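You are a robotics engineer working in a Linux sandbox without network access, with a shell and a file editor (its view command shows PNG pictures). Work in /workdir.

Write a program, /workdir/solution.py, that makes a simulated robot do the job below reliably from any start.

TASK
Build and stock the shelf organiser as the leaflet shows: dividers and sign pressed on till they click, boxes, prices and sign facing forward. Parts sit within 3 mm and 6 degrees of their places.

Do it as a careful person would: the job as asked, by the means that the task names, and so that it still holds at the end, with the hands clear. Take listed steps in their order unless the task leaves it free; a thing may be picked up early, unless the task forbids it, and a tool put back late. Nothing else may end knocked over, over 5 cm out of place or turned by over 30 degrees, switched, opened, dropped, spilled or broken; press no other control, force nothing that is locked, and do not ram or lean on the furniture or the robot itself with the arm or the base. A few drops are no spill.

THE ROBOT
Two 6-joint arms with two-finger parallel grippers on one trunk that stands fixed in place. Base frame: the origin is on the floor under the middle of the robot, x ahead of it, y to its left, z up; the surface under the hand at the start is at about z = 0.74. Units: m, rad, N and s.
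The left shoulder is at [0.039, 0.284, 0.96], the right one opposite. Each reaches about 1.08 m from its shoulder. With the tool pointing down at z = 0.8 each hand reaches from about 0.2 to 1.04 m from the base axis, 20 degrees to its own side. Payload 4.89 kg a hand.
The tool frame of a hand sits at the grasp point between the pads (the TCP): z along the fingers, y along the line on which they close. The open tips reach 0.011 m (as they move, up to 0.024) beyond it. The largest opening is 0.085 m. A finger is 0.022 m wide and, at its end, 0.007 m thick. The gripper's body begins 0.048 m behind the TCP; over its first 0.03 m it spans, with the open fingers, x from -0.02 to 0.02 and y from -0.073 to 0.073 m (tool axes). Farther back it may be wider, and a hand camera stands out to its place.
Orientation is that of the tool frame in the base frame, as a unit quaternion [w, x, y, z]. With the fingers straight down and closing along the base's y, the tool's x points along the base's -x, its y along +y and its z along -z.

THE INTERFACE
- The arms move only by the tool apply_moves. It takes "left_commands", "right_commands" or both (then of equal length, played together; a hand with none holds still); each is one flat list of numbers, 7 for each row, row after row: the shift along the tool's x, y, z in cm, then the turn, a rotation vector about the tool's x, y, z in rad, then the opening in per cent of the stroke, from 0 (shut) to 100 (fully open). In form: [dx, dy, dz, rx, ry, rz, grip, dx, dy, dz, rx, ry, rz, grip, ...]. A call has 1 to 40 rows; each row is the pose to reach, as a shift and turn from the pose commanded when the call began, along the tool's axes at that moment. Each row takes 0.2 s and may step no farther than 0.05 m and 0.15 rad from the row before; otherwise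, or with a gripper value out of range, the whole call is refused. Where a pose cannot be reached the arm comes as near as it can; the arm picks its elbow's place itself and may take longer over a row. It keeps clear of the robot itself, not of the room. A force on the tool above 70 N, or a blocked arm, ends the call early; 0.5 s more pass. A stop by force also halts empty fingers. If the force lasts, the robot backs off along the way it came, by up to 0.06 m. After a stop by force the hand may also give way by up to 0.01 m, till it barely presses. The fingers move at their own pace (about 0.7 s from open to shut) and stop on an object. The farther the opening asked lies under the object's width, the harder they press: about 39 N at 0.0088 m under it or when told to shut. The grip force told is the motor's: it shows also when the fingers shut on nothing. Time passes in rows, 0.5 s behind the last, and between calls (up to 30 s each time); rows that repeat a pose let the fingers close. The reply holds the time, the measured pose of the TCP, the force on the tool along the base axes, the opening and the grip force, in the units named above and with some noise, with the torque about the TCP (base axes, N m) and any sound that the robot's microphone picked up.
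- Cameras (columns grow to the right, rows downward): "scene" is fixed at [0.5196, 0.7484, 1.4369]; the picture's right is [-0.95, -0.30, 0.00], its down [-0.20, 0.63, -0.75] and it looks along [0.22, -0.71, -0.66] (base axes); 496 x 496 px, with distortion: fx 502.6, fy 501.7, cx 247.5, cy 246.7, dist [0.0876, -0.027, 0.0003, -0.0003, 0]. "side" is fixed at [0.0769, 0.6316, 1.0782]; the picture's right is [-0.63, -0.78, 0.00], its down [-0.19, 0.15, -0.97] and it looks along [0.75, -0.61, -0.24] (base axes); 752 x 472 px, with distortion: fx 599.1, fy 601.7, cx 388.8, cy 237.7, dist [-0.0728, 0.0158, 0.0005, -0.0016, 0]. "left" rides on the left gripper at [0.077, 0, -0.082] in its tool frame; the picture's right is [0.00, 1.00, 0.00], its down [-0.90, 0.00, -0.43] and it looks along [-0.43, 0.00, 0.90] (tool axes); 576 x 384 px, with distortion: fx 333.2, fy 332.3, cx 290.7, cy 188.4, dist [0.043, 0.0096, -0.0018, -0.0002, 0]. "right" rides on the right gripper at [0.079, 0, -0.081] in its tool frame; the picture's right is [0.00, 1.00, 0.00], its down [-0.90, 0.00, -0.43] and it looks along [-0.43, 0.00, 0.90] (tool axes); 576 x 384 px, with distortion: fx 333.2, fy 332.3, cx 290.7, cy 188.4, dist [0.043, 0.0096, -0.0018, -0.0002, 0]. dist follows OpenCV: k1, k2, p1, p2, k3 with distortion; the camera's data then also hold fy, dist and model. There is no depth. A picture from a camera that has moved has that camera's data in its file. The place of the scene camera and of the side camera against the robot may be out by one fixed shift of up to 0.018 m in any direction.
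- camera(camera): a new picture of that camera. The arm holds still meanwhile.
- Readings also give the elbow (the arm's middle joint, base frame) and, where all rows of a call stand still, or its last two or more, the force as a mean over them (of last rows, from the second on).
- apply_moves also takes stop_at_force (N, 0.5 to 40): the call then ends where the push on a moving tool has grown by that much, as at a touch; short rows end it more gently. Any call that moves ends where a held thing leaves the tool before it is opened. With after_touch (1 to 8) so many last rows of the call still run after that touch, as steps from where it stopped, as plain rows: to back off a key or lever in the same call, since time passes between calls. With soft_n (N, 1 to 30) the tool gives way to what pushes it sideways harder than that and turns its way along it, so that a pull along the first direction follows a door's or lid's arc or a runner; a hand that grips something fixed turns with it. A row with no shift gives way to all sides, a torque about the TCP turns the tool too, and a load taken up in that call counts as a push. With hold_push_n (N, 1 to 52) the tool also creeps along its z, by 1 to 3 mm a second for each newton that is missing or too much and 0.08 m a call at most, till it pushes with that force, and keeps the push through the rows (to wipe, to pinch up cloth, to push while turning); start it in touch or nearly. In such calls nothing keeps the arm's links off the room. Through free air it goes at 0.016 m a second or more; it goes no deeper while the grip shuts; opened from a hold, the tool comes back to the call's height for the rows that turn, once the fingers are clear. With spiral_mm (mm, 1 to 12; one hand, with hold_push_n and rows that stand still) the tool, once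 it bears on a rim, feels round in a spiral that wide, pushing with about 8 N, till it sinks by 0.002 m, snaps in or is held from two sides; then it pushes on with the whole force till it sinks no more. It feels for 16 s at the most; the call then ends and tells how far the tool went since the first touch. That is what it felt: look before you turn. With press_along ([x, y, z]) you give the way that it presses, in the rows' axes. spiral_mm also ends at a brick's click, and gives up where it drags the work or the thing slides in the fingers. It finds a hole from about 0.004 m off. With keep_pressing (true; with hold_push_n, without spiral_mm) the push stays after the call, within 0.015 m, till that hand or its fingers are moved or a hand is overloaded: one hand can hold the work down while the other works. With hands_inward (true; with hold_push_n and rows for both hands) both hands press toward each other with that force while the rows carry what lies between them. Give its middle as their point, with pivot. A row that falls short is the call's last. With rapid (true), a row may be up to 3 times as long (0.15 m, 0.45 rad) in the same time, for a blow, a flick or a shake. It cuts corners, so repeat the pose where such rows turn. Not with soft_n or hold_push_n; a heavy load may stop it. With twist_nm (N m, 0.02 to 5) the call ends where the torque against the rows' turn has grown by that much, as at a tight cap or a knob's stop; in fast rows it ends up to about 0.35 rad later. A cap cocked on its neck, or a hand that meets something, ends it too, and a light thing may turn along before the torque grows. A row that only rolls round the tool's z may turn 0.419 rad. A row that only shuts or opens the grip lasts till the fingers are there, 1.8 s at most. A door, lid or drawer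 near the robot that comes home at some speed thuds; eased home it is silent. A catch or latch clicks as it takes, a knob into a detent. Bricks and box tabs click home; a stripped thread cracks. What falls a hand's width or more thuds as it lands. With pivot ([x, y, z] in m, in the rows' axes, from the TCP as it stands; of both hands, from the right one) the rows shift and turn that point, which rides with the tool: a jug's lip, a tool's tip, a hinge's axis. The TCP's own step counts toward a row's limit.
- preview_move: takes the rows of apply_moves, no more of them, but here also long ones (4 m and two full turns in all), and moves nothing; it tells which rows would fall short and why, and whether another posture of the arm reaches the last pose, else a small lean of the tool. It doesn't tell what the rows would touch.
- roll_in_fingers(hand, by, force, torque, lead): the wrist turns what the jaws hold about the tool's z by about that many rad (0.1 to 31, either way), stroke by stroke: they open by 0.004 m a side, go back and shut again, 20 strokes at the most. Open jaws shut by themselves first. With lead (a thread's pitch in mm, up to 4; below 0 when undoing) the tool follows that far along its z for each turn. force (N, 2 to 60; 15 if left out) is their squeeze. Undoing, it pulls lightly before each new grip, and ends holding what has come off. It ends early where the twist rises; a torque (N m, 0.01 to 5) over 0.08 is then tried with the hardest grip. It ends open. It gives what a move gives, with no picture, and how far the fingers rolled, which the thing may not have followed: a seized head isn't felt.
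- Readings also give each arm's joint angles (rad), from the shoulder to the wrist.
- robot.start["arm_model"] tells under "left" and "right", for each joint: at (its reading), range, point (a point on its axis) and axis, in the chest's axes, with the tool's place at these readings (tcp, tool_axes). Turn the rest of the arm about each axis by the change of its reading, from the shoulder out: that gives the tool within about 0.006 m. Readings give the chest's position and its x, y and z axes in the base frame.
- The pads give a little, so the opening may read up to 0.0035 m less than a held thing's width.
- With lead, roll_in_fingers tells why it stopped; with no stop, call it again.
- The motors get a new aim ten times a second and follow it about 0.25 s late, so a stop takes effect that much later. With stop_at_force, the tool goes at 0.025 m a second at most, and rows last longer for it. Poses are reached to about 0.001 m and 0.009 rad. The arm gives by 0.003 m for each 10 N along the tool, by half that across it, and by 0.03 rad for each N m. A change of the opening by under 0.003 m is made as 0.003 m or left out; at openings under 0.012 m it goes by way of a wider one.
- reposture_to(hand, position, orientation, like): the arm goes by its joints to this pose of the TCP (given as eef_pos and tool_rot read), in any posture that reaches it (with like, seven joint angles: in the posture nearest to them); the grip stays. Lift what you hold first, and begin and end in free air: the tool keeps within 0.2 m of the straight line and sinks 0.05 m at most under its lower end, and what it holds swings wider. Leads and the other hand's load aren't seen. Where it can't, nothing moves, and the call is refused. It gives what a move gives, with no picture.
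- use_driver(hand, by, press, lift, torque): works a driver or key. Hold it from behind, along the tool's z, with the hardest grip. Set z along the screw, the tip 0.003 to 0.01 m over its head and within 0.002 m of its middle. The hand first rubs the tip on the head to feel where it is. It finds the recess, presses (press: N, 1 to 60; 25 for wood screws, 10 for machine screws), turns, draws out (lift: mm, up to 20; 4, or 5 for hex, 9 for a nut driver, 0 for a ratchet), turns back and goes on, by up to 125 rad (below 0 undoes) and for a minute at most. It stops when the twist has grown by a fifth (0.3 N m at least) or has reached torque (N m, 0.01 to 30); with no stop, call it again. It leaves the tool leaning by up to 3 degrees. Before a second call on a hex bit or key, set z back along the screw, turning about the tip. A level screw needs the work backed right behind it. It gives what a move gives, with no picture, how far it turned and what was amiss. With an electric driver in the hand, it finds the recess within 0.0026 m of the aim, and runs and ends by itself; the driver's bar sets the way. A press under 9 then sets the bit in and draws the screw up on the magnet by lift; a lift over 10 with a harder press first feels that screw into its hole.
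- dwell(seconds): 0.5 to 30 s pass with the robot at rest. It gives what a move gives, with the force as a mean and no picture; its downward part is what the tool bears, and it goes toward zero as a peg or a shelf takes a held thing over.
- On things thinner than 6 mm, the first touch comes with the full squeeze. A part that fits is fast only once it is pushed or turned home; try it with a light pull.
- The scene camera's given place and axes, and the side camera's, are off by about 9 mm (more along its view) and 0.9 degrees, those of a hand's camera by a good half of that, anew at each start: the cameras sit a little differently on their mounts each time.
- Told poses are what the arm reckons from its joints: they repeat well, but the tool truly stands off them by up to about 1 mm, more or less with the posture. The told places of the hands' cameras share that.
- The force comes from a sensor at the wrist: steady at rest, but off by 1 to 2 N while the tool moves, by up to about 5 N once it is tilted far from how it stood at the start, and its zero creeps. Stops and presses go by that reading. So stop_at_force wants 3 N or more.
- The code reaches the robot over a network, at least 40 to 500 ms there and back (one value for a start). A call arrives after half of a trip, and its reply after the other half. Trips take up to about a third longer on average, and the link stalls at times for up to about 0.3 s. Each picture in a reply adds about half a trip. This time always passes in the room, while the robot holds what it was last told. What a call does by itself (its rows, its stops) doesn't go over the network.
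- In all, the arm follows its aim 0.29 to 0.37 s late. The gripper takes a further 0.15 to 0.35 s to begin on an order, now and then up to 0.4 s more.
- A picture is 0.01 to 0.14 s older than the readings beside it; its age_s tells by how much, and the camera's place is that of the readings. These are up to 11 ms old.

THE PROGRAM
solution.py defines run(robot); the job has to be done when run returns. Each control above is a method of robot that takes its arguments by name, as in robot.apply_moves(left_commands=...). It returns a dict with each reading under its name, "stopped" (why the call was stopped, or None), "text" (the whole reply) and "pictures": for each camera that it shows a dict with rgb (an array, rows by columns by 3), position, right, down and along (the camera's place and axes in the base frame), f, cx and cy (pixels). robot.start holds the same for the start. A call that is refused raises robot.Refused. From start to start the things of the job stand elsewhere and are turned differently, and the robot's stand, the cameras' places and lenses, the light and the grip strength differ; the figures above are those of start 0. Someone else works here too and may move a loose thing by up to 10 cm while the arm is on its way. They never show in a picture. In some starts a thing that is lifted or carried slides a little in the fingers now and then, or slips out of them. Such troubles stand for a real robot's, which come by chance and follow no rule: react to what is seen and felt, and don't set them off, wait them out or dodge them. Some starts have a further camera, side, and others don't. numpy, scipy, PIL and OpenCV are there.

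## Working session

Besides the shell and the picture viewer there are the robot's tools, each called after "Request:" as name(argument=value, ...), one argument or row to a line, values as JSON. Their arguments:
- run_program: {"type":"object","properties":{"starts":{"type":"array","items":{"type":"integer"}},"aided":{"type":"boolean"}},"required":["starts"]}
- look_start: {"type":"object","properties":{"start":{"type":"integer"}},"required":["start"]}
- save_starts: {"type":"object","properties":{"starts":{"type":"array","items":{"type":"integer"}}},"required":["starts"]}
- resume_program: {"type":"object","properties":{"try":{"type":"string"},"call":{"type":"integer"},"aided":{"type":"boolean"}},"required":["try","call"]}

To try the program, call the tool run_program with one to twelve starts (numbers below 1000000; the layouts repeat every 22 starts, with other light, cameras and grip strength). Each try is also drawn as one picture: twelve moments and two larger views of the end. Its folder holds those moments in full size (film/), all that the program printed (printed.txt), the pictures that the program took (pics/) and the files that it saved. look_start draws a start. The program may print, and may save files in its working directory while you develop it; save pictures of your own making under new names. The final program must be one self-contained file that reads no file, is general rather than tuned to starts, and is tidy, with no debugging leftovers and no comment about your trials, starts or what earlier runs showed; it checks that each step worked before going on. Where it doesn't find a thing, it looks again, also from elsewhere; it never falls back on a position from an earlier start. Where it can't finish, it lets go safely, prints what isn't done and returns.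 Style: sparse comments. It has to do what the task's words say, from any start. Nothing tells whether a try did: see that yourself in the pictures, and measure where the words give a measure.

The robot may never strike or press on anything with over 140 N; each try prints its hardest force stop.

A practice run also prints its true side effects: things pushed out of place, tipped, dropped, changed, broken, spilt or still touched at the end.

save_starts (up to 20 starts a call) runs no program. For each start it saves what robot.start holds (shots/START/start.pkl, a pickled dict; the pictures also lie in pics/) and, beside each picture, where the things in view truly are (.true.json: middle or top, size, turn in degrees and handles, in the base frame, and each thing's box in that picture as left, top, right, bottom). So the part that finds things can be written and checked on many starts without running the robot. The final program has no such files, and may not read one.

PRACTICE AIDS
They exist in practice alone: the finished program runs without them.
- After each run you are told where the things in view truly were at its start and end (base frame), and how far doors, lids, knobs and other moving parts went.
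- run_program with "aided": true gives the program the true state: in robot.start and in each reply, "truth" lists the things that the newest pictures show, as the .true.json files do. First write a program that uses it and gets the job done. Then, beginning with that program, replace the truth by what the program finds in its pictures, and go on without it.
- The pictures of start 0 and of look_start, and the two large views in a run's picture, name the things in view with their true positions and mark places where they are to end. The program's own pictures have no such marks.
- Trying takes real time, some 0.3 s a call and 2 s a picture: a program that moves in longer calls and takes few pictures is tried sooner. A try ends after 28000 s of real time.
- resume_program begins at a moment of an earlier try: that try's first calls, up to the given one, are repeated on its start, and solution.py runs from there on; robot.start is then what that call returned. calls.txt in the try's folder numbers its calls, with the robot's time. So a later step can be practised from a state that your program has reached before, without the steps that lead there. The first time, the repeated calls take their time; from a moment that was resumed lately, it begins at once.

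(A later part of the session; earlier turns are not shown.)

```bash
cd /workdir; for s in 11 14 16; do cp runs/011_start$s/survey.pkl tmp/survey$s.pkl; done; grep -v ' base v' runs/011_start2/log.txt | grep -v 'grip\|seen\|leg' | cut -c1-120 | sed -E 's/^\[([0-9]+) [0-9]+s\]/\1/' | tr '\n' ';' | sed 's/;===/\n===/g' | sed -E 's/ +/ /g; s/\[ /[/g; s/ \]/]/g'
```

```text
56 difficulty [0. 0. 0.1 0.2 0.3 0.7 1.3 0.1 0.1 0.1 0.1 0.1 0.1 0. 0.1 0.1 0. 0. 0.1 2.3]
=== step 0 call 56;66 hold v26 [-0.9 0.1 -0.2][-0. 0.2 -0.1] 0.86;68 down force [0.3 1. 0.1] [0.1 0.3 2.6];80 hold v29 [-0.8 -0. 0.1][-0.1 0.1 0.2] 0.87;82 down force [-0.1 -0.2 0.8] [0.4 0.2 2.8];96 hold v32 v33 [-0.4 -0.4 -0.9][-0. -0.2 -0.1] 0.89;101 lower force [0.1 -0.1 6.7] [0.3 0.9 -1.1];105 hold v34 v35 [0. -0. 0.1][-0.1 0.1 -0.] 0.90;110 lower force [0. -0.5 2.2] [-0.1 0.7 0.2];[111] !! snap ;111 press 25 [-0.2 -0.1 0.9] [-11.1 3.1 25.1] snap;116 done v36 v37 [0.1 -0. 0.2][0. -0. -0.1] 0.93
=== step 1 call 116;127 hold v39 [0.7 0.1 -1.3][-0.2 0.2 -0.2] 0.87;129 down force [-0.7 -0. 0.2] [-0.4 2.2 -2.];143 hold v42 v43 [0.6 -0.4 -0.7][-0.1 -0.1 -0.1] 0.88;148 lower force [0.5 -0.5 1.7] [0.5 0.5 0.7];[149] !! snap ;149 press 25 [-0.2 -0.8 0.7] [-6.6 3. 25.1] snap;154 done v44 v45 [-0.1 -0. 0.1][0. -0. -0.1] 0.93
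=== step 2 call 154;164 hold v47 [0. -0.1 0.][0. -0.3 -0.1] 0.86;166 down force [0.6 -0.2 -0.9] [-0.8 4.2 -2.4];180 hold v50 v51 [-0. -0.3 0.][-0.1 -0.3 -0.1] 0.89;185 lower force [0.2 -0.2 0.9] [0.4 1.4 0.9];[186] !! snap ;186 press 25 [-0.2 0. -0.2] [-5.6 3.1 24.7] snap;191 done v52 v53 [-0. -0. 0.][0. -0. -0.1] 0.91
=== step 3 call 191;201 hold v55 [0.5 -0.1 -0.3][-0.3 0.6 -0.] 0.89;203 down force [0.4 0. 0.3] [-1.3 1.9 -1.8];218 hold v58 [-0.8 -0.3 0.6][-0. -0.1 0.] 0.74;218 hold v58 [-0.9 -0.3 0.7][-0. -0.2 0.] 0.74;218 hold v58 [-0.6 -0.4 2.3][-0. 1.4 0.1] 0.74;223 lower force [0.4 0.2 0.6] [-0.4 -0.2 0.5];224 press 25 [0.3 -0.3 0.2] [-5.8 3.2 25.2] ;[225] !! snap ;225 press 40 [-0.2 -0.3 -0.8] [-10.9 6.9 39.7] snap;230 done v60 v61 [-0. 0. 0.][0. 0. 0.] 0.88
=== step 4 call 230;244 hold v63 v64 [-0.2 -0.6 -1.2][-0. -0.2 -0.2] 0.75;244 hold v63 v64 [-0.2 -0.6 -1.2][-0. -0.3 -0.2] 0.75;244 hold v63 v64 [-0.2 -0.6 -1.2][-0. -0.3 -0.2] 0.75;249 lower force [-0. 0.4 1.1] [0.4 -0.1 1.];253 done v65 v66 [0.1 -0.5 -1.4][0. 0. 0.3] 0.79
=== step 5 call 253;268 hold v68 v69 [-1.5 -0.3 -0.7][-0.1 0.2 -0.2] 0.86;271 lower force [-0.1 -0.2 0.8] [0. 0.5 0.1];275 done v70 v71 [-0.1 0.1 0.2][-0. 0. -0.6] 0.66
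=== step 6 call 275;288 hold v73 v74 [1.1 0.7 -2.1][0.1 0. 0.3] 0.69;288 hold v73 v74 [0.5 -0.1 -2.][-0.1 0.1 0.1] 0.69;288 hold v73 v74 [0.5 -0. -2.][-0.1 0.1 0.1] 0.68;293 lower force [-0.6 0.6 1.2] [-0.4 1.1 -0.4];297 done v75 v76 [0.4 -0.5 -1.4][-0. -0. 0.] 0.75
=== step 7 call 297;310 hold v78 v79 [-0.1 -0.4 -1.1][0.1 -0. -0.] 0.71;310 hold v78 v79 [-0.1 -0.4 -1.4][0.2 0.2 -0.] 0.73;310 hold v78 v79 [-0.1 -0.4 -1.4][0.2 0.2 -0.] 0.73;315 lower force [0. -0. 1.3] [0.3 0.3 1.6];319 done v80 v81 [-0.5 -0.2 -1.9][-0. -0. 0.1] 0.88
=== step 8 call 319;333 hold v83 v84 [-0.2 -0.5 -1.9][0.1 -0.3 -0.] 0.68;333 hold v83 v84 [-0.2 -0.6 -2.2][0.1 -1. -0.] 0.74;333 hold v83 v84 [-0.2 -0.6 -2.2][0.1 -1. -0.] 0.75;338 lower force [0.5 -0.4 0.9] [0.2 0.5 1.3];342 done v85 v86 [-0.4 0.5 2.][-0. 0. -0.1] 0.79
=== step 9 call 342;356 hold v88 v89 [0.9 -0.4 -2.][0.1 0. 0.1] 0.69;356 hold v88 v89 [1.1 -0.4 -2.2][0.1 -0.3 0.1] 0.74;356 hold v88 v89 [1.4 -0.4 -2.2][0.1 0.1 0.2] 0.73;361 lower force [0.1 1. 45.4] [0.1 0.5 0.5];365 hold v90 v91 [-1.4 -0.1 0.3][-0. -0.1 0.] 0.70;365 hold v90 v91 [-1.4 -0.1 0.3][-0. -0.7 -0.] 0.70;365 hold v90 v91 [-1.4 -0.1 0.2][-0. -1. -0.] 0.71;370 lower force [-0. 0.1 0.2] [0.4 0.6 1.2];374 done v92 v93 [0.2 0.1 2.][-0. 0. -0.1] 0.74
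=== step 10 call 374;384 hold v95 [0. 0. 0.][0. 0. 0.] 0.00;384 hold v95 [0. 0. 0.][0. 0. 0.] 0.00;384 hold v95 [0. 0. 0.][0. 0. 0.] 0.00;386 down force [-0.9 0.7 0.7] [1.2 1.1 3.];402 hold v98 v99 [1.9 -0.8 2.4][-0.1 0.3 0.] 0.86;407 lower None [0.3 0.3 -0.9] [0.1 1.4 3.];411 done v100 v101 [-0.9 0.1 -0.4][0. 0. -0.] 0.93
=== step 11 call 411;423 hold v103 v104 [0.7 -1. 1.2][0. 0.2 0.] 0.76;423 hold v103 v104 [0.7 -0.9 1.3][-0. 0.2 0.] 0.73;423 hold v103 v104 [0.7 -0.9 1.][0. 1.2 -0.] 0.70;428 lower force [0.3 -0.3 -0.4] [-0.1 0.8 1.6];432 done v105 v106 [0.4 0.6 -0.4][0. 0. 0.] 0.95
=== step 12 call 432;445 hold v108 v109 [-1.1 -0.2 0.9][-0. -0.3 -0.] 0.83;450 lower force [0.3 0.4 -0.2] [0. -0.6 1.1];454 done v110 v111 [-0.3 -0.2 0.1][0. -0. -0.] 0.94
=== step 13 call 454;467 hold v113 v114 [0.5 -0.4 -0.1][0. 0.4 0.1] 0.93;472 lower force [-0.8 -0.2 -0.1] [0. 0.9 0.6];476 done v115 v116 [-0.9 -0.2 0.5][0. -0. 0.4] 0.92
=== step 14 call 476;488 hold v118 v119 [0.2 -0. 0.6][-0. -0.2 -0.1] 0.69;488 hold v118 v119 [-0.5 0.4 0.8][-0.1 -1. -0.1] 0.84;491 lower None [0.3 0.1 0.] [-0.5 -0.9 3.3];495 done v120 v121 [0.9 -0.5 -1.1][0. 0. 0.1] 0.78
=== step 15 call 495;507 hold v123 v124 [2.6 0.4 1.][0. 0. 0.2] 0.83;512 lower None [0.4 0.1 -0.8] [0.9 0.8 4.1];516 done v125 v126 [0.1 0.6 -0.7][0. -0. -0.1] 0.92
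=== step 16 call 516;529 hold v128 v129 [-0.7 0.8 -1.1][-0. -0.1 -0.1] 0.86;534 lower force [0.3 0. 0.6] [-0.6 0.9 0.4];538 done v130 v131 [-1.2 0.5 0.3][0. -0. 0.1] 0.91
=== step 17 call 538;549 hold v133 [0. 0. 0.][0. 0. 0.] 0.00;549 hold v133 [0. 0. 0.][0. 0. 0.] 0.00;549 hold v133 [0. 0. 0.][0. 0. 0.] 0.00;551 down force [0.3 0.2 0.7] [0. -0.2 1.3];566 hold v136 v137 [1.7 -1.7 1.2][-0.1 -0.4 0.] 0.31;566 hold v136 v137 [5.4 0.1 3.8][-0.1 0.3 0.3] 0.78;566 hold v136 v137 [5.4 0.1 3.8][-0.1 0.3 0.3] 0.78;571 lower force [-0.3 -0.2 -0.] [0.7 1.6 1.9];575 done v138 v139 [-0.1 -0.7 0.4][-0. 0. 0.2] 0.90
=== step 18 call 575;585 hold v141 [0. 0. 0.][0. 0. 0.] 0.00;585 hold v141 [0. 0. 0.][0. 0. 0.] 0.00;585 hold v141 [0. 0. 0.][0. 0. 0.] 0.00;587 down force [-1.1 -0.4 -0.2] [0. -0.4 1.1];601 hold v144 v145 [-0.5 -1. 0.][0. -0.3 0.] 0.91;606 lower force [0.5 0.2 -0.4] [0.3 -0.2 0.6];610 done v146 v147 [-0.4 0.2 -1.2][0. -0. 0.] 0.82
=== step 19 call 610;620 hold v149 [0. 0. 0.][0. 0. 0.] 0.00;620 hold v149 [0. 0. 0.][0. 0. 0.] 0.00;620 hold v149 [0. 0. 0.][0. 0. 0.] 0.00;622 down force [-0.2 -0. 0.8] [-0.3 0.7 0.4];638 hold v153 [3.4 -0.3 2.][0. 0.2 -0.] 0.84;643 lower force [0.2 -0.8 7.] [-0.8 4.3 0.4];647 hold v155 [0.3 0.4 -0.1][0. 0.1 -0.] 0.88;652 lower force [0.3 0.7 0.8] [0.4 2.9 -0.1];[653] !! snap ;653 press 25 [1. 0.5 -1.] [2.3 1.5 23.7] snap;658 done v156 [-0.1 1.9 -1.2][0. -0. 0.] 0.77;cpu 56 calls 660 views 158 t 1349.7;
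```

View /workdir/runs/011_start2/film.png

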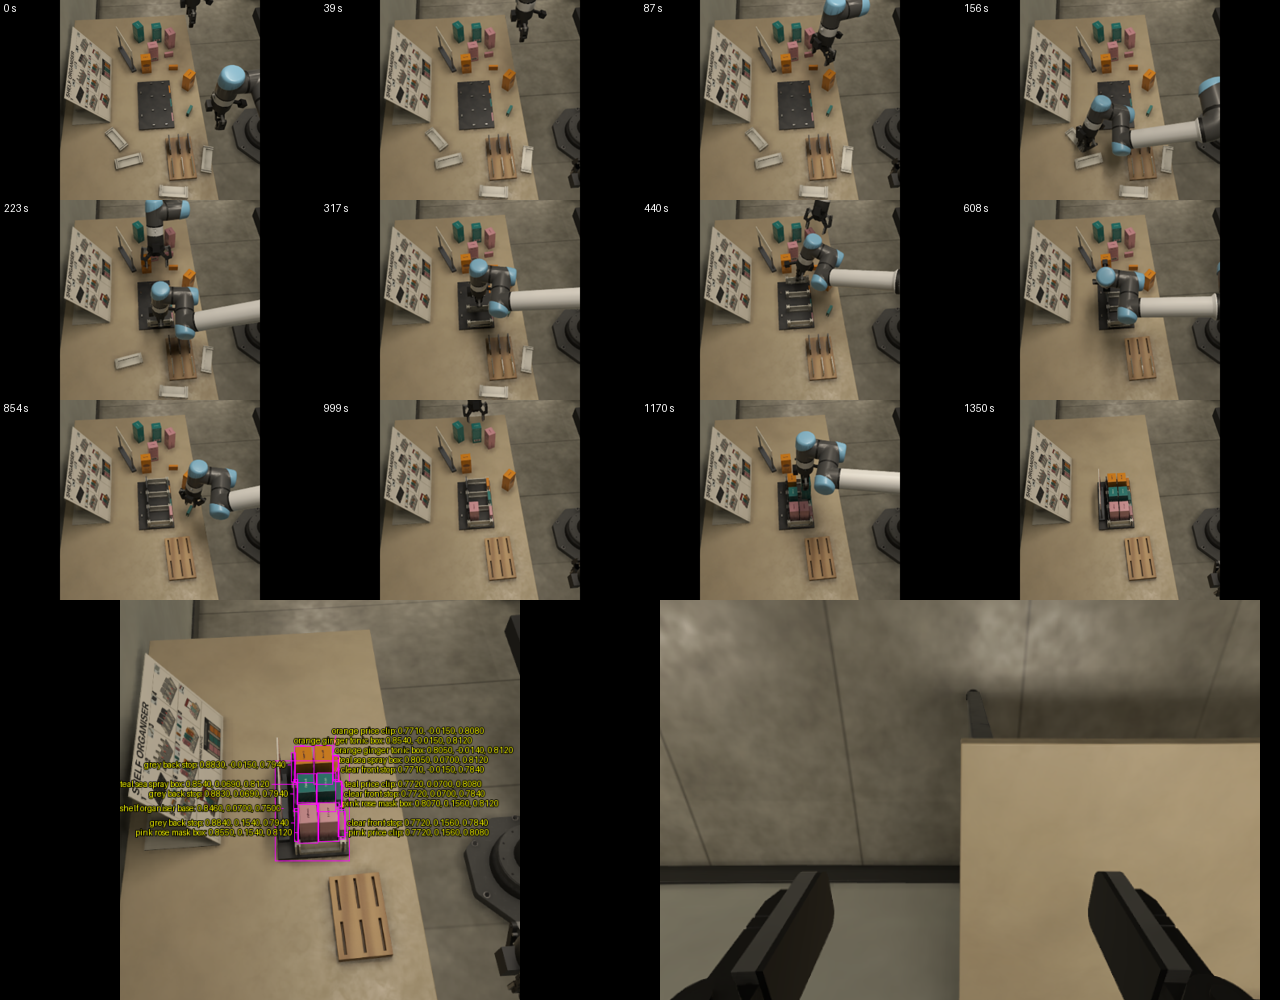

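```bash
cd /workdir && wc -l src/*.py && cat build.py
```

```text
  235 src/a_core.py
  171 src/b_shapes.py
  390 src/c_vision.py
  261 src/d_plan.py
  208 src/e_scene.py
  355 src/f_job.py
   87 src/z_dev.py
 1707 total
"""python3 build.py [final] [stop=N] [resume=runs/X/stateN.pkl] [extra=file]"""
import sys,glob,base64,zlib,pickle,re
opt=dict(a.split('=') if '=' in a else (a,1) for a in sys.argv[1:])
s=''.join(open(f).read() for f in sorted(glob.glob('src/[a-y]_*.py')))
if 'final' in opt:
    s=re.sub(r'(?m)^ *note\(.*\n','',s)
else:
    s+=open('src/z_dev.py').read()
    if 'stop' in opt: s+=f"STOP_AT={opt['stop']}\n"
    if 'resume' in opt:
        b=open(opt['resume'],'rb').read(); s+=f"RESUME={base64.b64encode(zlib.compress(b))!r}\n"; print('call',pickle.loads(b)['calls'])
    if 'extra' in opt: s+=open(opt['extra']).read()
compile(s,'solution.py','exec'); open('solution.py','w').write(s)
```

```bash
cd /workdir && cat src/a_core.py src/b_shapes.py
```

```text
"""Builds and stocks the shelf organiser with two arms and their hand cameras."""
import itertools
from collections import namedtuple
from functools import cached_property

import cv2
import numpy as np
from scipy.spatial.transform import Rotation

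MM = 0.001
TABLE = 0.74
X, Y, Z = np.eye(3)
rad = np.radians
norm = np.linalg.norm


class Trouble(Exception):
    """A step did not work."""


class Blocked(Trouble):
    """There is no free way; nothing has moved."""


class Lost(Trouble):
    """The held part has left the fingers."""


# ---------------------------------------------------------------- poses

def frame(rotation=np.eye(3), position=(0, 0, 0)):
    pose = np.eye(4)
    pose[:3, :3], pose[:3, 3] = rotation, position
    return pose


def turn(vector):
    return Rotation.from_rotvec(vector).as_matrix()


def spin(axis, degrees):
    return frame(turn(axis * rad(degrees)))


def shift(*vector):
    return frame(position=np.ravel(vector))


def inv(pose):
    return frame(pose[:3, :3].T, -pose[:3, :3].T @ pose[:3, 3])


def apply(pose, points):
    return np.asarray(points) @ pose[:3, :3].T + pose[:3, 3]


def rotvec(rotation):
    return Rotation.from_matrix(rotation).as_rotvec()


def on_table(x, y, yaw):
    return frame(turn(Z * yaw), (x, y, TABLE))


def apart(a, b):
    return norm(a[:3, 3] - b[:3, 3]), norm(rotvec(a[:3, :3].T @ b[:3, :3]))


def line(a, b, step, turn_step=0.1):
    distance, angle = apart(a, b)
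    count = max(1, int(np.ceil(max(distance / step, angle / turn_step))))
    vector = rotvec(a[:3, :3].T @ b[:3, :3])
    return [frame(a[:3, :3] @ turn(vector * f), a[:3, 3] + f * (b[:3, 3] - a[:3, 3]))
            for f in np.arange(1, count + 1) / count]


DOWN = frame(np.diag([-1.0, 1.0, -1.0]))


# ---------------------------------------------------------------- arm

SHOULDER = np.array([0.06, 0.42, 0.96])
UPPER_ARM, FOREARM, SIDESTEP, WRIST, HAND = 0.425, 0.392, 0.134, 0.1, 0.242
MIRROR = np.diag([1.0, -1.0, 1.0, 1.0])
STROKE = 0.085


def mirrored(side, poses):
    return poses if side == "left" else MIRROR @ poses @ MIRROR


def dot(a, b):
    return (a * b).sum(-1)


def inverse_kinematics(side, poses):
    """Heading, shoulder, elbow, wrist pitch, wrist lean and roll for each pose; and the stretch."""
    poses = mirrored(side, np.asarray(poses))
    tool = poses[..., :3, 2]
    centre = poses[..., :3, 3] - HAND * tool - SHOULDER
    radius = np.maximum(np.hypot(centre[..., 0], centre[..., 1]), 0.14)
    heading = np.arctan2(centre[..., 1], centre[..., 0]) + np.arcsin(SIDESTEP / radius)
    ahead = np.stack([np.cos(heading), np.sin(heading), 0 * heading], -1)
    lean = np.arcsin(np.clip(dot(tool, np.cross(Z, ahead)), -1, 1))
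    pitch = np.arctan2(-dot(tool, ahead), -tool[..., 2])
    link = np.cos(pitch)[..., None] * ahead - np.sin(pitch)[..., None] * Z
    out, up = dot(centre - WRIST * link, ahead), centre[..., 2] - WRIST * link[..., 2]
    stretch = np.hypot(out, up)
    elbow = np.arccos(np.clip((stretch ** 2 - UPPER_ARM ** 2 - FOREARM ** 2)
                              / (2 * UPPER_ARM * FOREARM), -1, 1))
    shoulder = np.arctan2(out, up) - np.arctan2(FOREARM * np.sin(elbow),
                                                UPPER_ARM + FOREARM * np.cos(elbow))
    roll = np.arctan2(dot(np.cross(link, poses[..., :3, 0]), tool), -dot(link, poses[..., :3, 0]))
    return np.stack([heading, shoulder, elbow, pitch, lean, roll], -1), stretch


def forward_kinematics(side, joints):
    """Tool poses, and the elbow's and the wrist's centres."""
    heading, shoulder, elbow, pitch, lean, roll = np.moveaxis(joints[..., None], -2, 0)
    ahead = np.cos(heading) * X + np.sin(heading) * Y
    across = np.cross(Z, ahead)
    knee = SHOULDER + UPPER_ARM * (np.sin(shoulder) * ahead + np.cos(shoulder) * Z)
    wrist = knee + FOREARM * (np.sin(shoulder + elbow) * ahead + np.cos(shoulder + elbow) * Z)
    link = np.cos(pitch) * ahead - np.sin(pitch) * Z
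    tool = -np.cos(lean) * (np.sin(pitch) * ahead + np.cos(pitch) * Z) + np.sin(lean) * across
    first = -np.cos(roll) * link + np.sin(roll) * np.cross(tool, link)
    bend = wrist - SIDESTEP * across
    poses = np.zeros(joints.shape[:-1] + (4, 4))
    poses[..., :3, :] = np.stack([first, np.cross(tool, first), tool,
                                  bend + WRIST * link + HAND * tool], -1)
    poses[..., 3, 3] = 1
    centres = np.stack([knee, wrist, bend, bend + WRIST * link], -2)
    return mirrored(side, poses), centres * (1, 1 if side == "left" else -1, 1)


def reachable(joints, stretch, limit=0.812):
    return ((stretch < limit) & (stretch > 0.25) & (abs(joints[..., 5]) < 2.95)
            & (abs(joints[..., 4]) < 1.15) & (joints[..., 3] < 1.15) & (joints[..., 3] > -1.5))


def fingertip(gap):
    """How far the fingertips reach beyond the TCP."""
    return 0.0245 - 0.0135 * (max(gap, 0.0) / STROKE) ** 2.5


class Arm:
    def __init__(self, robot, side):
        self.robot, self.side = robot, side
        self.opening = STROKE
        self.held, self.hold = None, np.eye(4)
        self.mount, self.tint = np.eye(4), None
        self.heard = ""
        self.read(robot.start)
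        self.aim = self.pose

    def read(self, reply):
        w, x, y, z = reply[self.side + "_tool_rot"]
        self.pose = frame(Rotation.from_quat([x, y, z, w]).as_matrix(), reply[self.side + "_eef_pos"])
        self.gap = reply[self.side + "_finger_gap"]
        self.squeeze = reply[self.side + "_grasp_force"]
        self.force = np.array(reply[self.side + "_ft_force"])
        self.heard += reply.get("heard", "") or ""

    @property
    def joints(self):
        return inverse_kinematics(self.side, self.aim)[0]

    def play(self, poses, rest=0, **options):
        """Runs through the poses; tells why the arm stopped early, if it did."""
        poses = list(poses) + [poses[-1]] * rest
        while poses:
            rows, origin = [], inv(self.aim)
            while poses and len(rows) < 40:
                step = origin @ poses[0]
                vector = rotvec(step[:3, :3])
                if rows and norm(vector) > 2.7:
                    break
                rows.append([*(100 * step[:3, 3]), *vector, 100 * self.opening / STROKE])
                last = poses.pop(0)
            commands = {self.side + "_commands": np.round(rows, 5).ravel().tolist()}
            reply = self.robot.apply_moves(**commands, **options)
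            self.read(reply)
            stopped = reply["stopped"]
            distance, angle = apart(self.pose, last)
            adrift = stopped or "hold_push_n" in options or distance > 0.008 or angle > 0.06
            self.aim = self.pose if adrift else last
            if self.held:
                self.held.pose = self.pose @ self.hold
                if "left the tool" in (stopped or ""):
                    raise Lost(f"the {self.held} slipped out of the fingers")
            if stopped:
                return stopped
        return None

    def slide(self, goal, step=0.02, rest=0, **options):
        return self.play(line(self.aim, goal, step), rest, **options)

    def grip(self, opening):
        self.opening = float(np.clip(opening, 0, STROKE))
        self.play([self.aim], rest=1)

    def settle(self, goal):
        """Takes out what is left between the measured pose and the goal."""
        for _ in range(3):
            distance, angle = apart(self.pose, goal)
            if distance < 0.3 * MM and angle < 0.003:
                break
            self.slide(goal @ inv(self.pose) @ self.aim, step=0.01, rest=1)

    def press(self, force, rows=6, **options):
        """Pushes straight down with the force."""
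        return self.play([self.aim] * rows, hold_push_n=force, press_along=(-self.aim[2, :3]).tolist(), **options)

    def follow(self, waypoints, rest=2):
        """Moves through joint waypoints, slowing down at each."""
        rows = []
        for start, end in zip(waypoints, waypoints[1:]):
            poses = forward_kinematics(self.side, np.linspace(start, end, 80))[0]
            turns = Rotation.from_matrix(poses[:-1, :3, :3].transpose(0, 2, 1) @ poses[1:, :3, :3])
            pace = np.maximum(norm(np.diff(poses[:, :3, 3], axis=0), axis=1) / 0.042, turns.magnitude() / 0.135)
            elapsed = np.r_[0, np.cumsum(pace + 1e-9)]
            weights = np.r_[0.4, np.ones(int(np.ceil(elapsed[-1]))), 0.3]
            shares = np.interp(np.cumsum(weights) / weights.sum() * elapsed[-1], elapsed, np.linspace(0, 1, 80))
            rows += list(forward_kinematics(self.side, start + shares[:, None] * (end - start))[0])
        return self.play(rows, rest)


CAMERA = frame(np.array([[0, 1, 0], [-0.9026, 0, -0.4305], [-0.4305, 0, 0.9026]]).T, (0.078, 0, -0.0815))
CAMERA[:3, :3] = Rotation.from_matrix(CAMERA[:3, :3]).as_matrix()


def looking_at(target, azimuth, elevation, distance, roll=0):
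    """The tool pose whose camera looks at the target; angles in degrees."""
    camera = spin(Z, azimuth) @ spin(Y, elevation - 90) @ frame(np.array([Y, X, -Z]).T) @ spin(Z, roll)
    return shift(target) @ camera @ shift(0, 0, -distance) @ inv(CAMERA)


# ---------------------------------------------------------------- shapes

TAN, WOOD, ORANGE, PINK, RED, TEAL, WHITE, DARK = (1 << k for k in range(8))
LANES = {PINK: -85, TEAL: 0, ORANGE: 85}
COLOUR_NAMES = {PINK: "pink", TEAL: "teal", ORANGE: "orange"}
CORNERS = np.array(list(itertools.product((-1, 1), repeat=3)))
UPRIGHT, OVERTURNED = np.eye(4), spin(X, 180)
ON_FACE = [spin(X, 90), spin(X, -90)]
ON_SIDE = [spin(Y, 90), spin(Y, -90)]


class Solid(namedtuple("Solid", "centre axes half")):
    """A set of oriented blocks."""

    @staticmethod
    def of(blocks):
        limits = np.sort(np.reshape(blocks, (-1, 3, 2)) * MM)
        return Solid(limits.mean(2), np.tile(np.eye(3), (len(limits), 1, 1)), np.diff(limits)[..., 0] / 2)

    @staticmethod
    def join(solids):
        return Solid(*(np.concatenate(field) for field in zip(Solid.of([]), *solids)))

    def at(self, pose):
        return Solid(apply(pose, self.centre), pose[:3, :3] @ self.axes, self.half)

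    def grown(self, margin):
        return Solid(self.centre, self.axes, self.half + margin)

    def only(self, chosen):
        return Solid(*(field[chosen] for field in self))

    def corners(self):
        return self.centre[:, None] + (CORNERS * self.half[:, None]) @ self.axes.transpose(0, 2, 1)

    def local(self, points):
        return (points - self.centre[:, None]) @ self.axes

    def distance(self, points):
        """From each block to each point."""
        return norm(np.maximum(abs(self.local(points)) - self.half[:, None], 0), axis=2)

    def hides(self, points, eye):
        middle = points.mean(0)
        sight = np.linspace(middle, eye, 12)
        slack = norm(points - middle, axis=1).max() + norm(eye - middle) / 20
        near = self.only(self.distance(sight).min(1) < slack)
        start, half = near.local(points), near.half[:, None]
        way = near.local(eye[None]) - start + 1e-12
        a, b = (-half - start) / way, (half - start) / way
        enter, leave = np.minimum(a, b).max(2), np.maximum(a, b).min(2)
        return ((enter < leave) & (leave > 0) & (enter < 1)).any(0)


def both(x0, x1, *rest):
    return [(x0, x1, *rest), (-x1, -x0, *rest)]


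def edge_samples(solid, spacing):
    """Points on the blocks' edges, each with its edge's direction and the corner that it is on."""
    samples = []
    for centre, _, half in zip(*solid):
        for axis in np.flatnonzero(half):
            way, count = np.eye(3)[axis], max(2, round(2 * half[axis] / spacing))
            for corner in np.unique(np.where(half > 0, CORNERS, 1) * (1 - way), axis=0):
                samples += [(centre + (corner + f * way) * half, way, corner)
                            for f in (2 * np.arange(count) + 1) / count - 1]
    return np.reshape(samples, (-1, 3, 3))


def lattice(centre, half, spacing):
    counts = np.maximum(np.round(2 * half / spacing), 1)
    return centre + half * np.array(list(itertools.product(*((2 * np.arange(n) + 1) / n - 1 for n in counts))))


class Shape:
    """Blocks (x0, x1, y0, y1, z0, z1) in mm, z up from the foot and the front toward -y.

    Marks are (rectangle, colour) that tell the front; colour None is any but the part's own.
    Lines and studs are further rectangles that show. Bevelled edges show only as a silhouette.
    """

    def __init__(self, name, blocks, rests=(UPRIGHT,), marks=(), lines=(), studs=(), bevelled=False, two_faced=False):
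        self.name, self.rests = name, rests
        self.solid = Solid.of(blocks)
        self.vertices = self.solid.corners().reshape(-1, 3)
        low, high = self.vertices.min(0), self.vertices.max(0)
        self.centre, self.size = (low + high) / 2, high - low
        self.radius = norm(self.size) / 2
        self.hull = Solid.of(np.c_[low, high] / MM)
        self.alike = [UPRIGHT, spin(Z, 180)] if two_faced else [UPRIGHT]
        spacing = max(2 * MM, self.radius / 30)
        edges = edge_samples(self.solid, spacing)
        filled = sum((self.solid.distance(edges[:, 0] + 0.3 * MM * corner) == 0).any(0) * 1 for corner in CORNERS)
        edges = np.r_[edges[filled == 2], edge_samples(Solid.of(list(studs)), spacing)]
        edges[:, 2] *= bevelled
        drawn = edge_samples(Solid.of(list(lines)), spacing) * [[1], [1], [0]]
        self.edges, self.ways, self.rims = np.r_[edges, drawn].transpose(1, 0, 2)
        self.skin = np.concatenate([lattice(centre + sign * half * axis, half * (1 - axis), 2.5 * spacing)
                                    for centre, _, half in zip(*self.solid)
                                    for axis in np.eye(3) for sign in (-1, 1)])
        patches = Solid.of([patch for patch, _ in marks])
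        self.marks = [(lattice(centre, half, 3 * MM), np.sign(centre - self.centre) * (half == 0), colour)
                      for centre, half, (_, colour) in zip(patches.centre, patches.half, marks)]

    def resting(self, rest, x, y, yaw, floor=TABLE):
        """The pose that has the part's middle over x, y."""
        middle, lowest = apply(rest, self.centre), min(0, apply(rest, self.vertices)[:, 2].min())
        return shift(x, y, floor) @ frame(turn(Z * yaw)) @ shift(-middle[0], -middle[1], -lowest) @ rest


DIVIDER_X = (-127.5, -42.5, 42.5, 127.5)
DECK = 12
STRIPS = [((x - 24.2, x + 24.2, -88.4, -81.0, DECK, DECK), colour) for colour, x in LANES.items()]
STUDS = ([(x - 2.3, x + 2.3, y - 5.7, y + 5.7, 20, 20) for x in DIVIDER_X for y in (-50, 14)]
         + both(64.3, 75.7, 69.7, 74.3, 20, 20))
PRICE = (-22, 22, -7, -7, 7, 29)

BASE = Shape("base", [(-145, 145, -90, 90, 1.7, DECK - 1.2)], marks=STRIPS, lines=[s for s, _ in STRIPS],
             studs=STUDS, bevelled=True)
DIVIDER = Shape("divider", [(-50, 50, -10, 10, 0, 13), (-50, 50, -2, 2, 0, 46), *both(49, 52.8, -10, 10, 0, 48),
                            *both(59.2, 63, -10, 10, 0, 48), *both(50, 62, -5, 5, 0, 48)],
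                [UPRIGHT, ON_FACE[0], OVERTURNED], two_faced=True)
BACK_STOP = Shape("back stop", [(-37, 37, -2.5, 2.5, 0, 85)], ON_FACE[:1], two_faced=True)
FRONT_STOP = Shape("front stop", [(-37, 37, -2.5, 2.5, 0, 64)], ON_FACE[:1], two_faced=True)
CLIP = Shape("price clip", [(-26, 26, -7, 7, 26, 36), (-26, 26, -7, -3, 0, 36), (-26, 26, 3, 7, 0, 36)],
             [UPRIGHT, *ON_FACE, OVERTURNED, *ON_SIDE], marks=[(PRICE, None)])
BOX = Shape("box", [(-27, 27, -22, 22, 0, 120)], [UPRIGHT, *ON_FACE, *ON_SIDE, OVERTURNED],
            marks=[((-16, 16, 22, 22, 11, 25), None)])
SIGN = Shape("sign", [(-100, 100, -14, 14, 0, 16), *both(78.5, 92, -2.7, 2.7, 0, 127), (-100, 100, -2, 2, 126, 180)],
             [UPRIGHT, spin(X, 93.7), spin(X, -93.7)], marks=[((-95, 95, -2, -2, 130, 176), RED)])
RACK = Shape("rack", [(-100, 100, -64, 64, 0, 20)], two_faced=True)
LEAFLET = Shape("leaflet", [(-215, 215, 0, 3, 3, 305)], [spin(X, -30.5)])
FOOTPRINTS = {SIGN: Shape("foot", [(-100, 100, -14, 14, 0, 16)]), LEAFLET: Shape("foot", [(-215, 215, 0, 60, 0, 6)])}
SLOTS = [shift(x * MM, y * MM, 4 * MM) for x in (-52, 52) for y in (-45, 0, 45)]


class Part:
    def __init__(self, shape, colour, pose=None):
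        self.shape, self.colour, self.pose = shape, colour, pose
        self.place = None

    def __str__(self):
        return f"{COLOUR_NAMES.get(self.colour, '')} {self.shape.name}".strip()

    def at(self, pose):
        return Part(self.shape, self.colour, pose)

    @property
    def middle(self):
        return apply(self.pose, self.shape.centre)

    @property
    def solid(self):
        return self.shape.solid.at(self.pose)


def solid_of(parts):
    return Solid.join(part.solid for part in parts)


def fingers(gap):
    inner, tip = gap / 2 / MM, fingertip(gap) / MM
    blocks = [(-11, 11, inner, inner + 7, tip - 38, tip), (-13.5, 13.5, inner + 1, inner + 14, tip - 40, tip - 7),
              (-19, 19, inner, inner + 34, tip - 60, tip - 38), (-19, 19, 0, max(64, inner + 34), -100, tip - 60)]
    return Solid.of(blocks + [(x0, x1, -y1, -y0, z0, z1) for x0, x1, y0, y1, z0, z1 in blocks])


HAND_BODY = Solid.of([(-38, 38, -38, 38, -215, -100), (-57, -30, -20, 20, -128, -90), (30, 112, -25, 25, -130, -78)])
```

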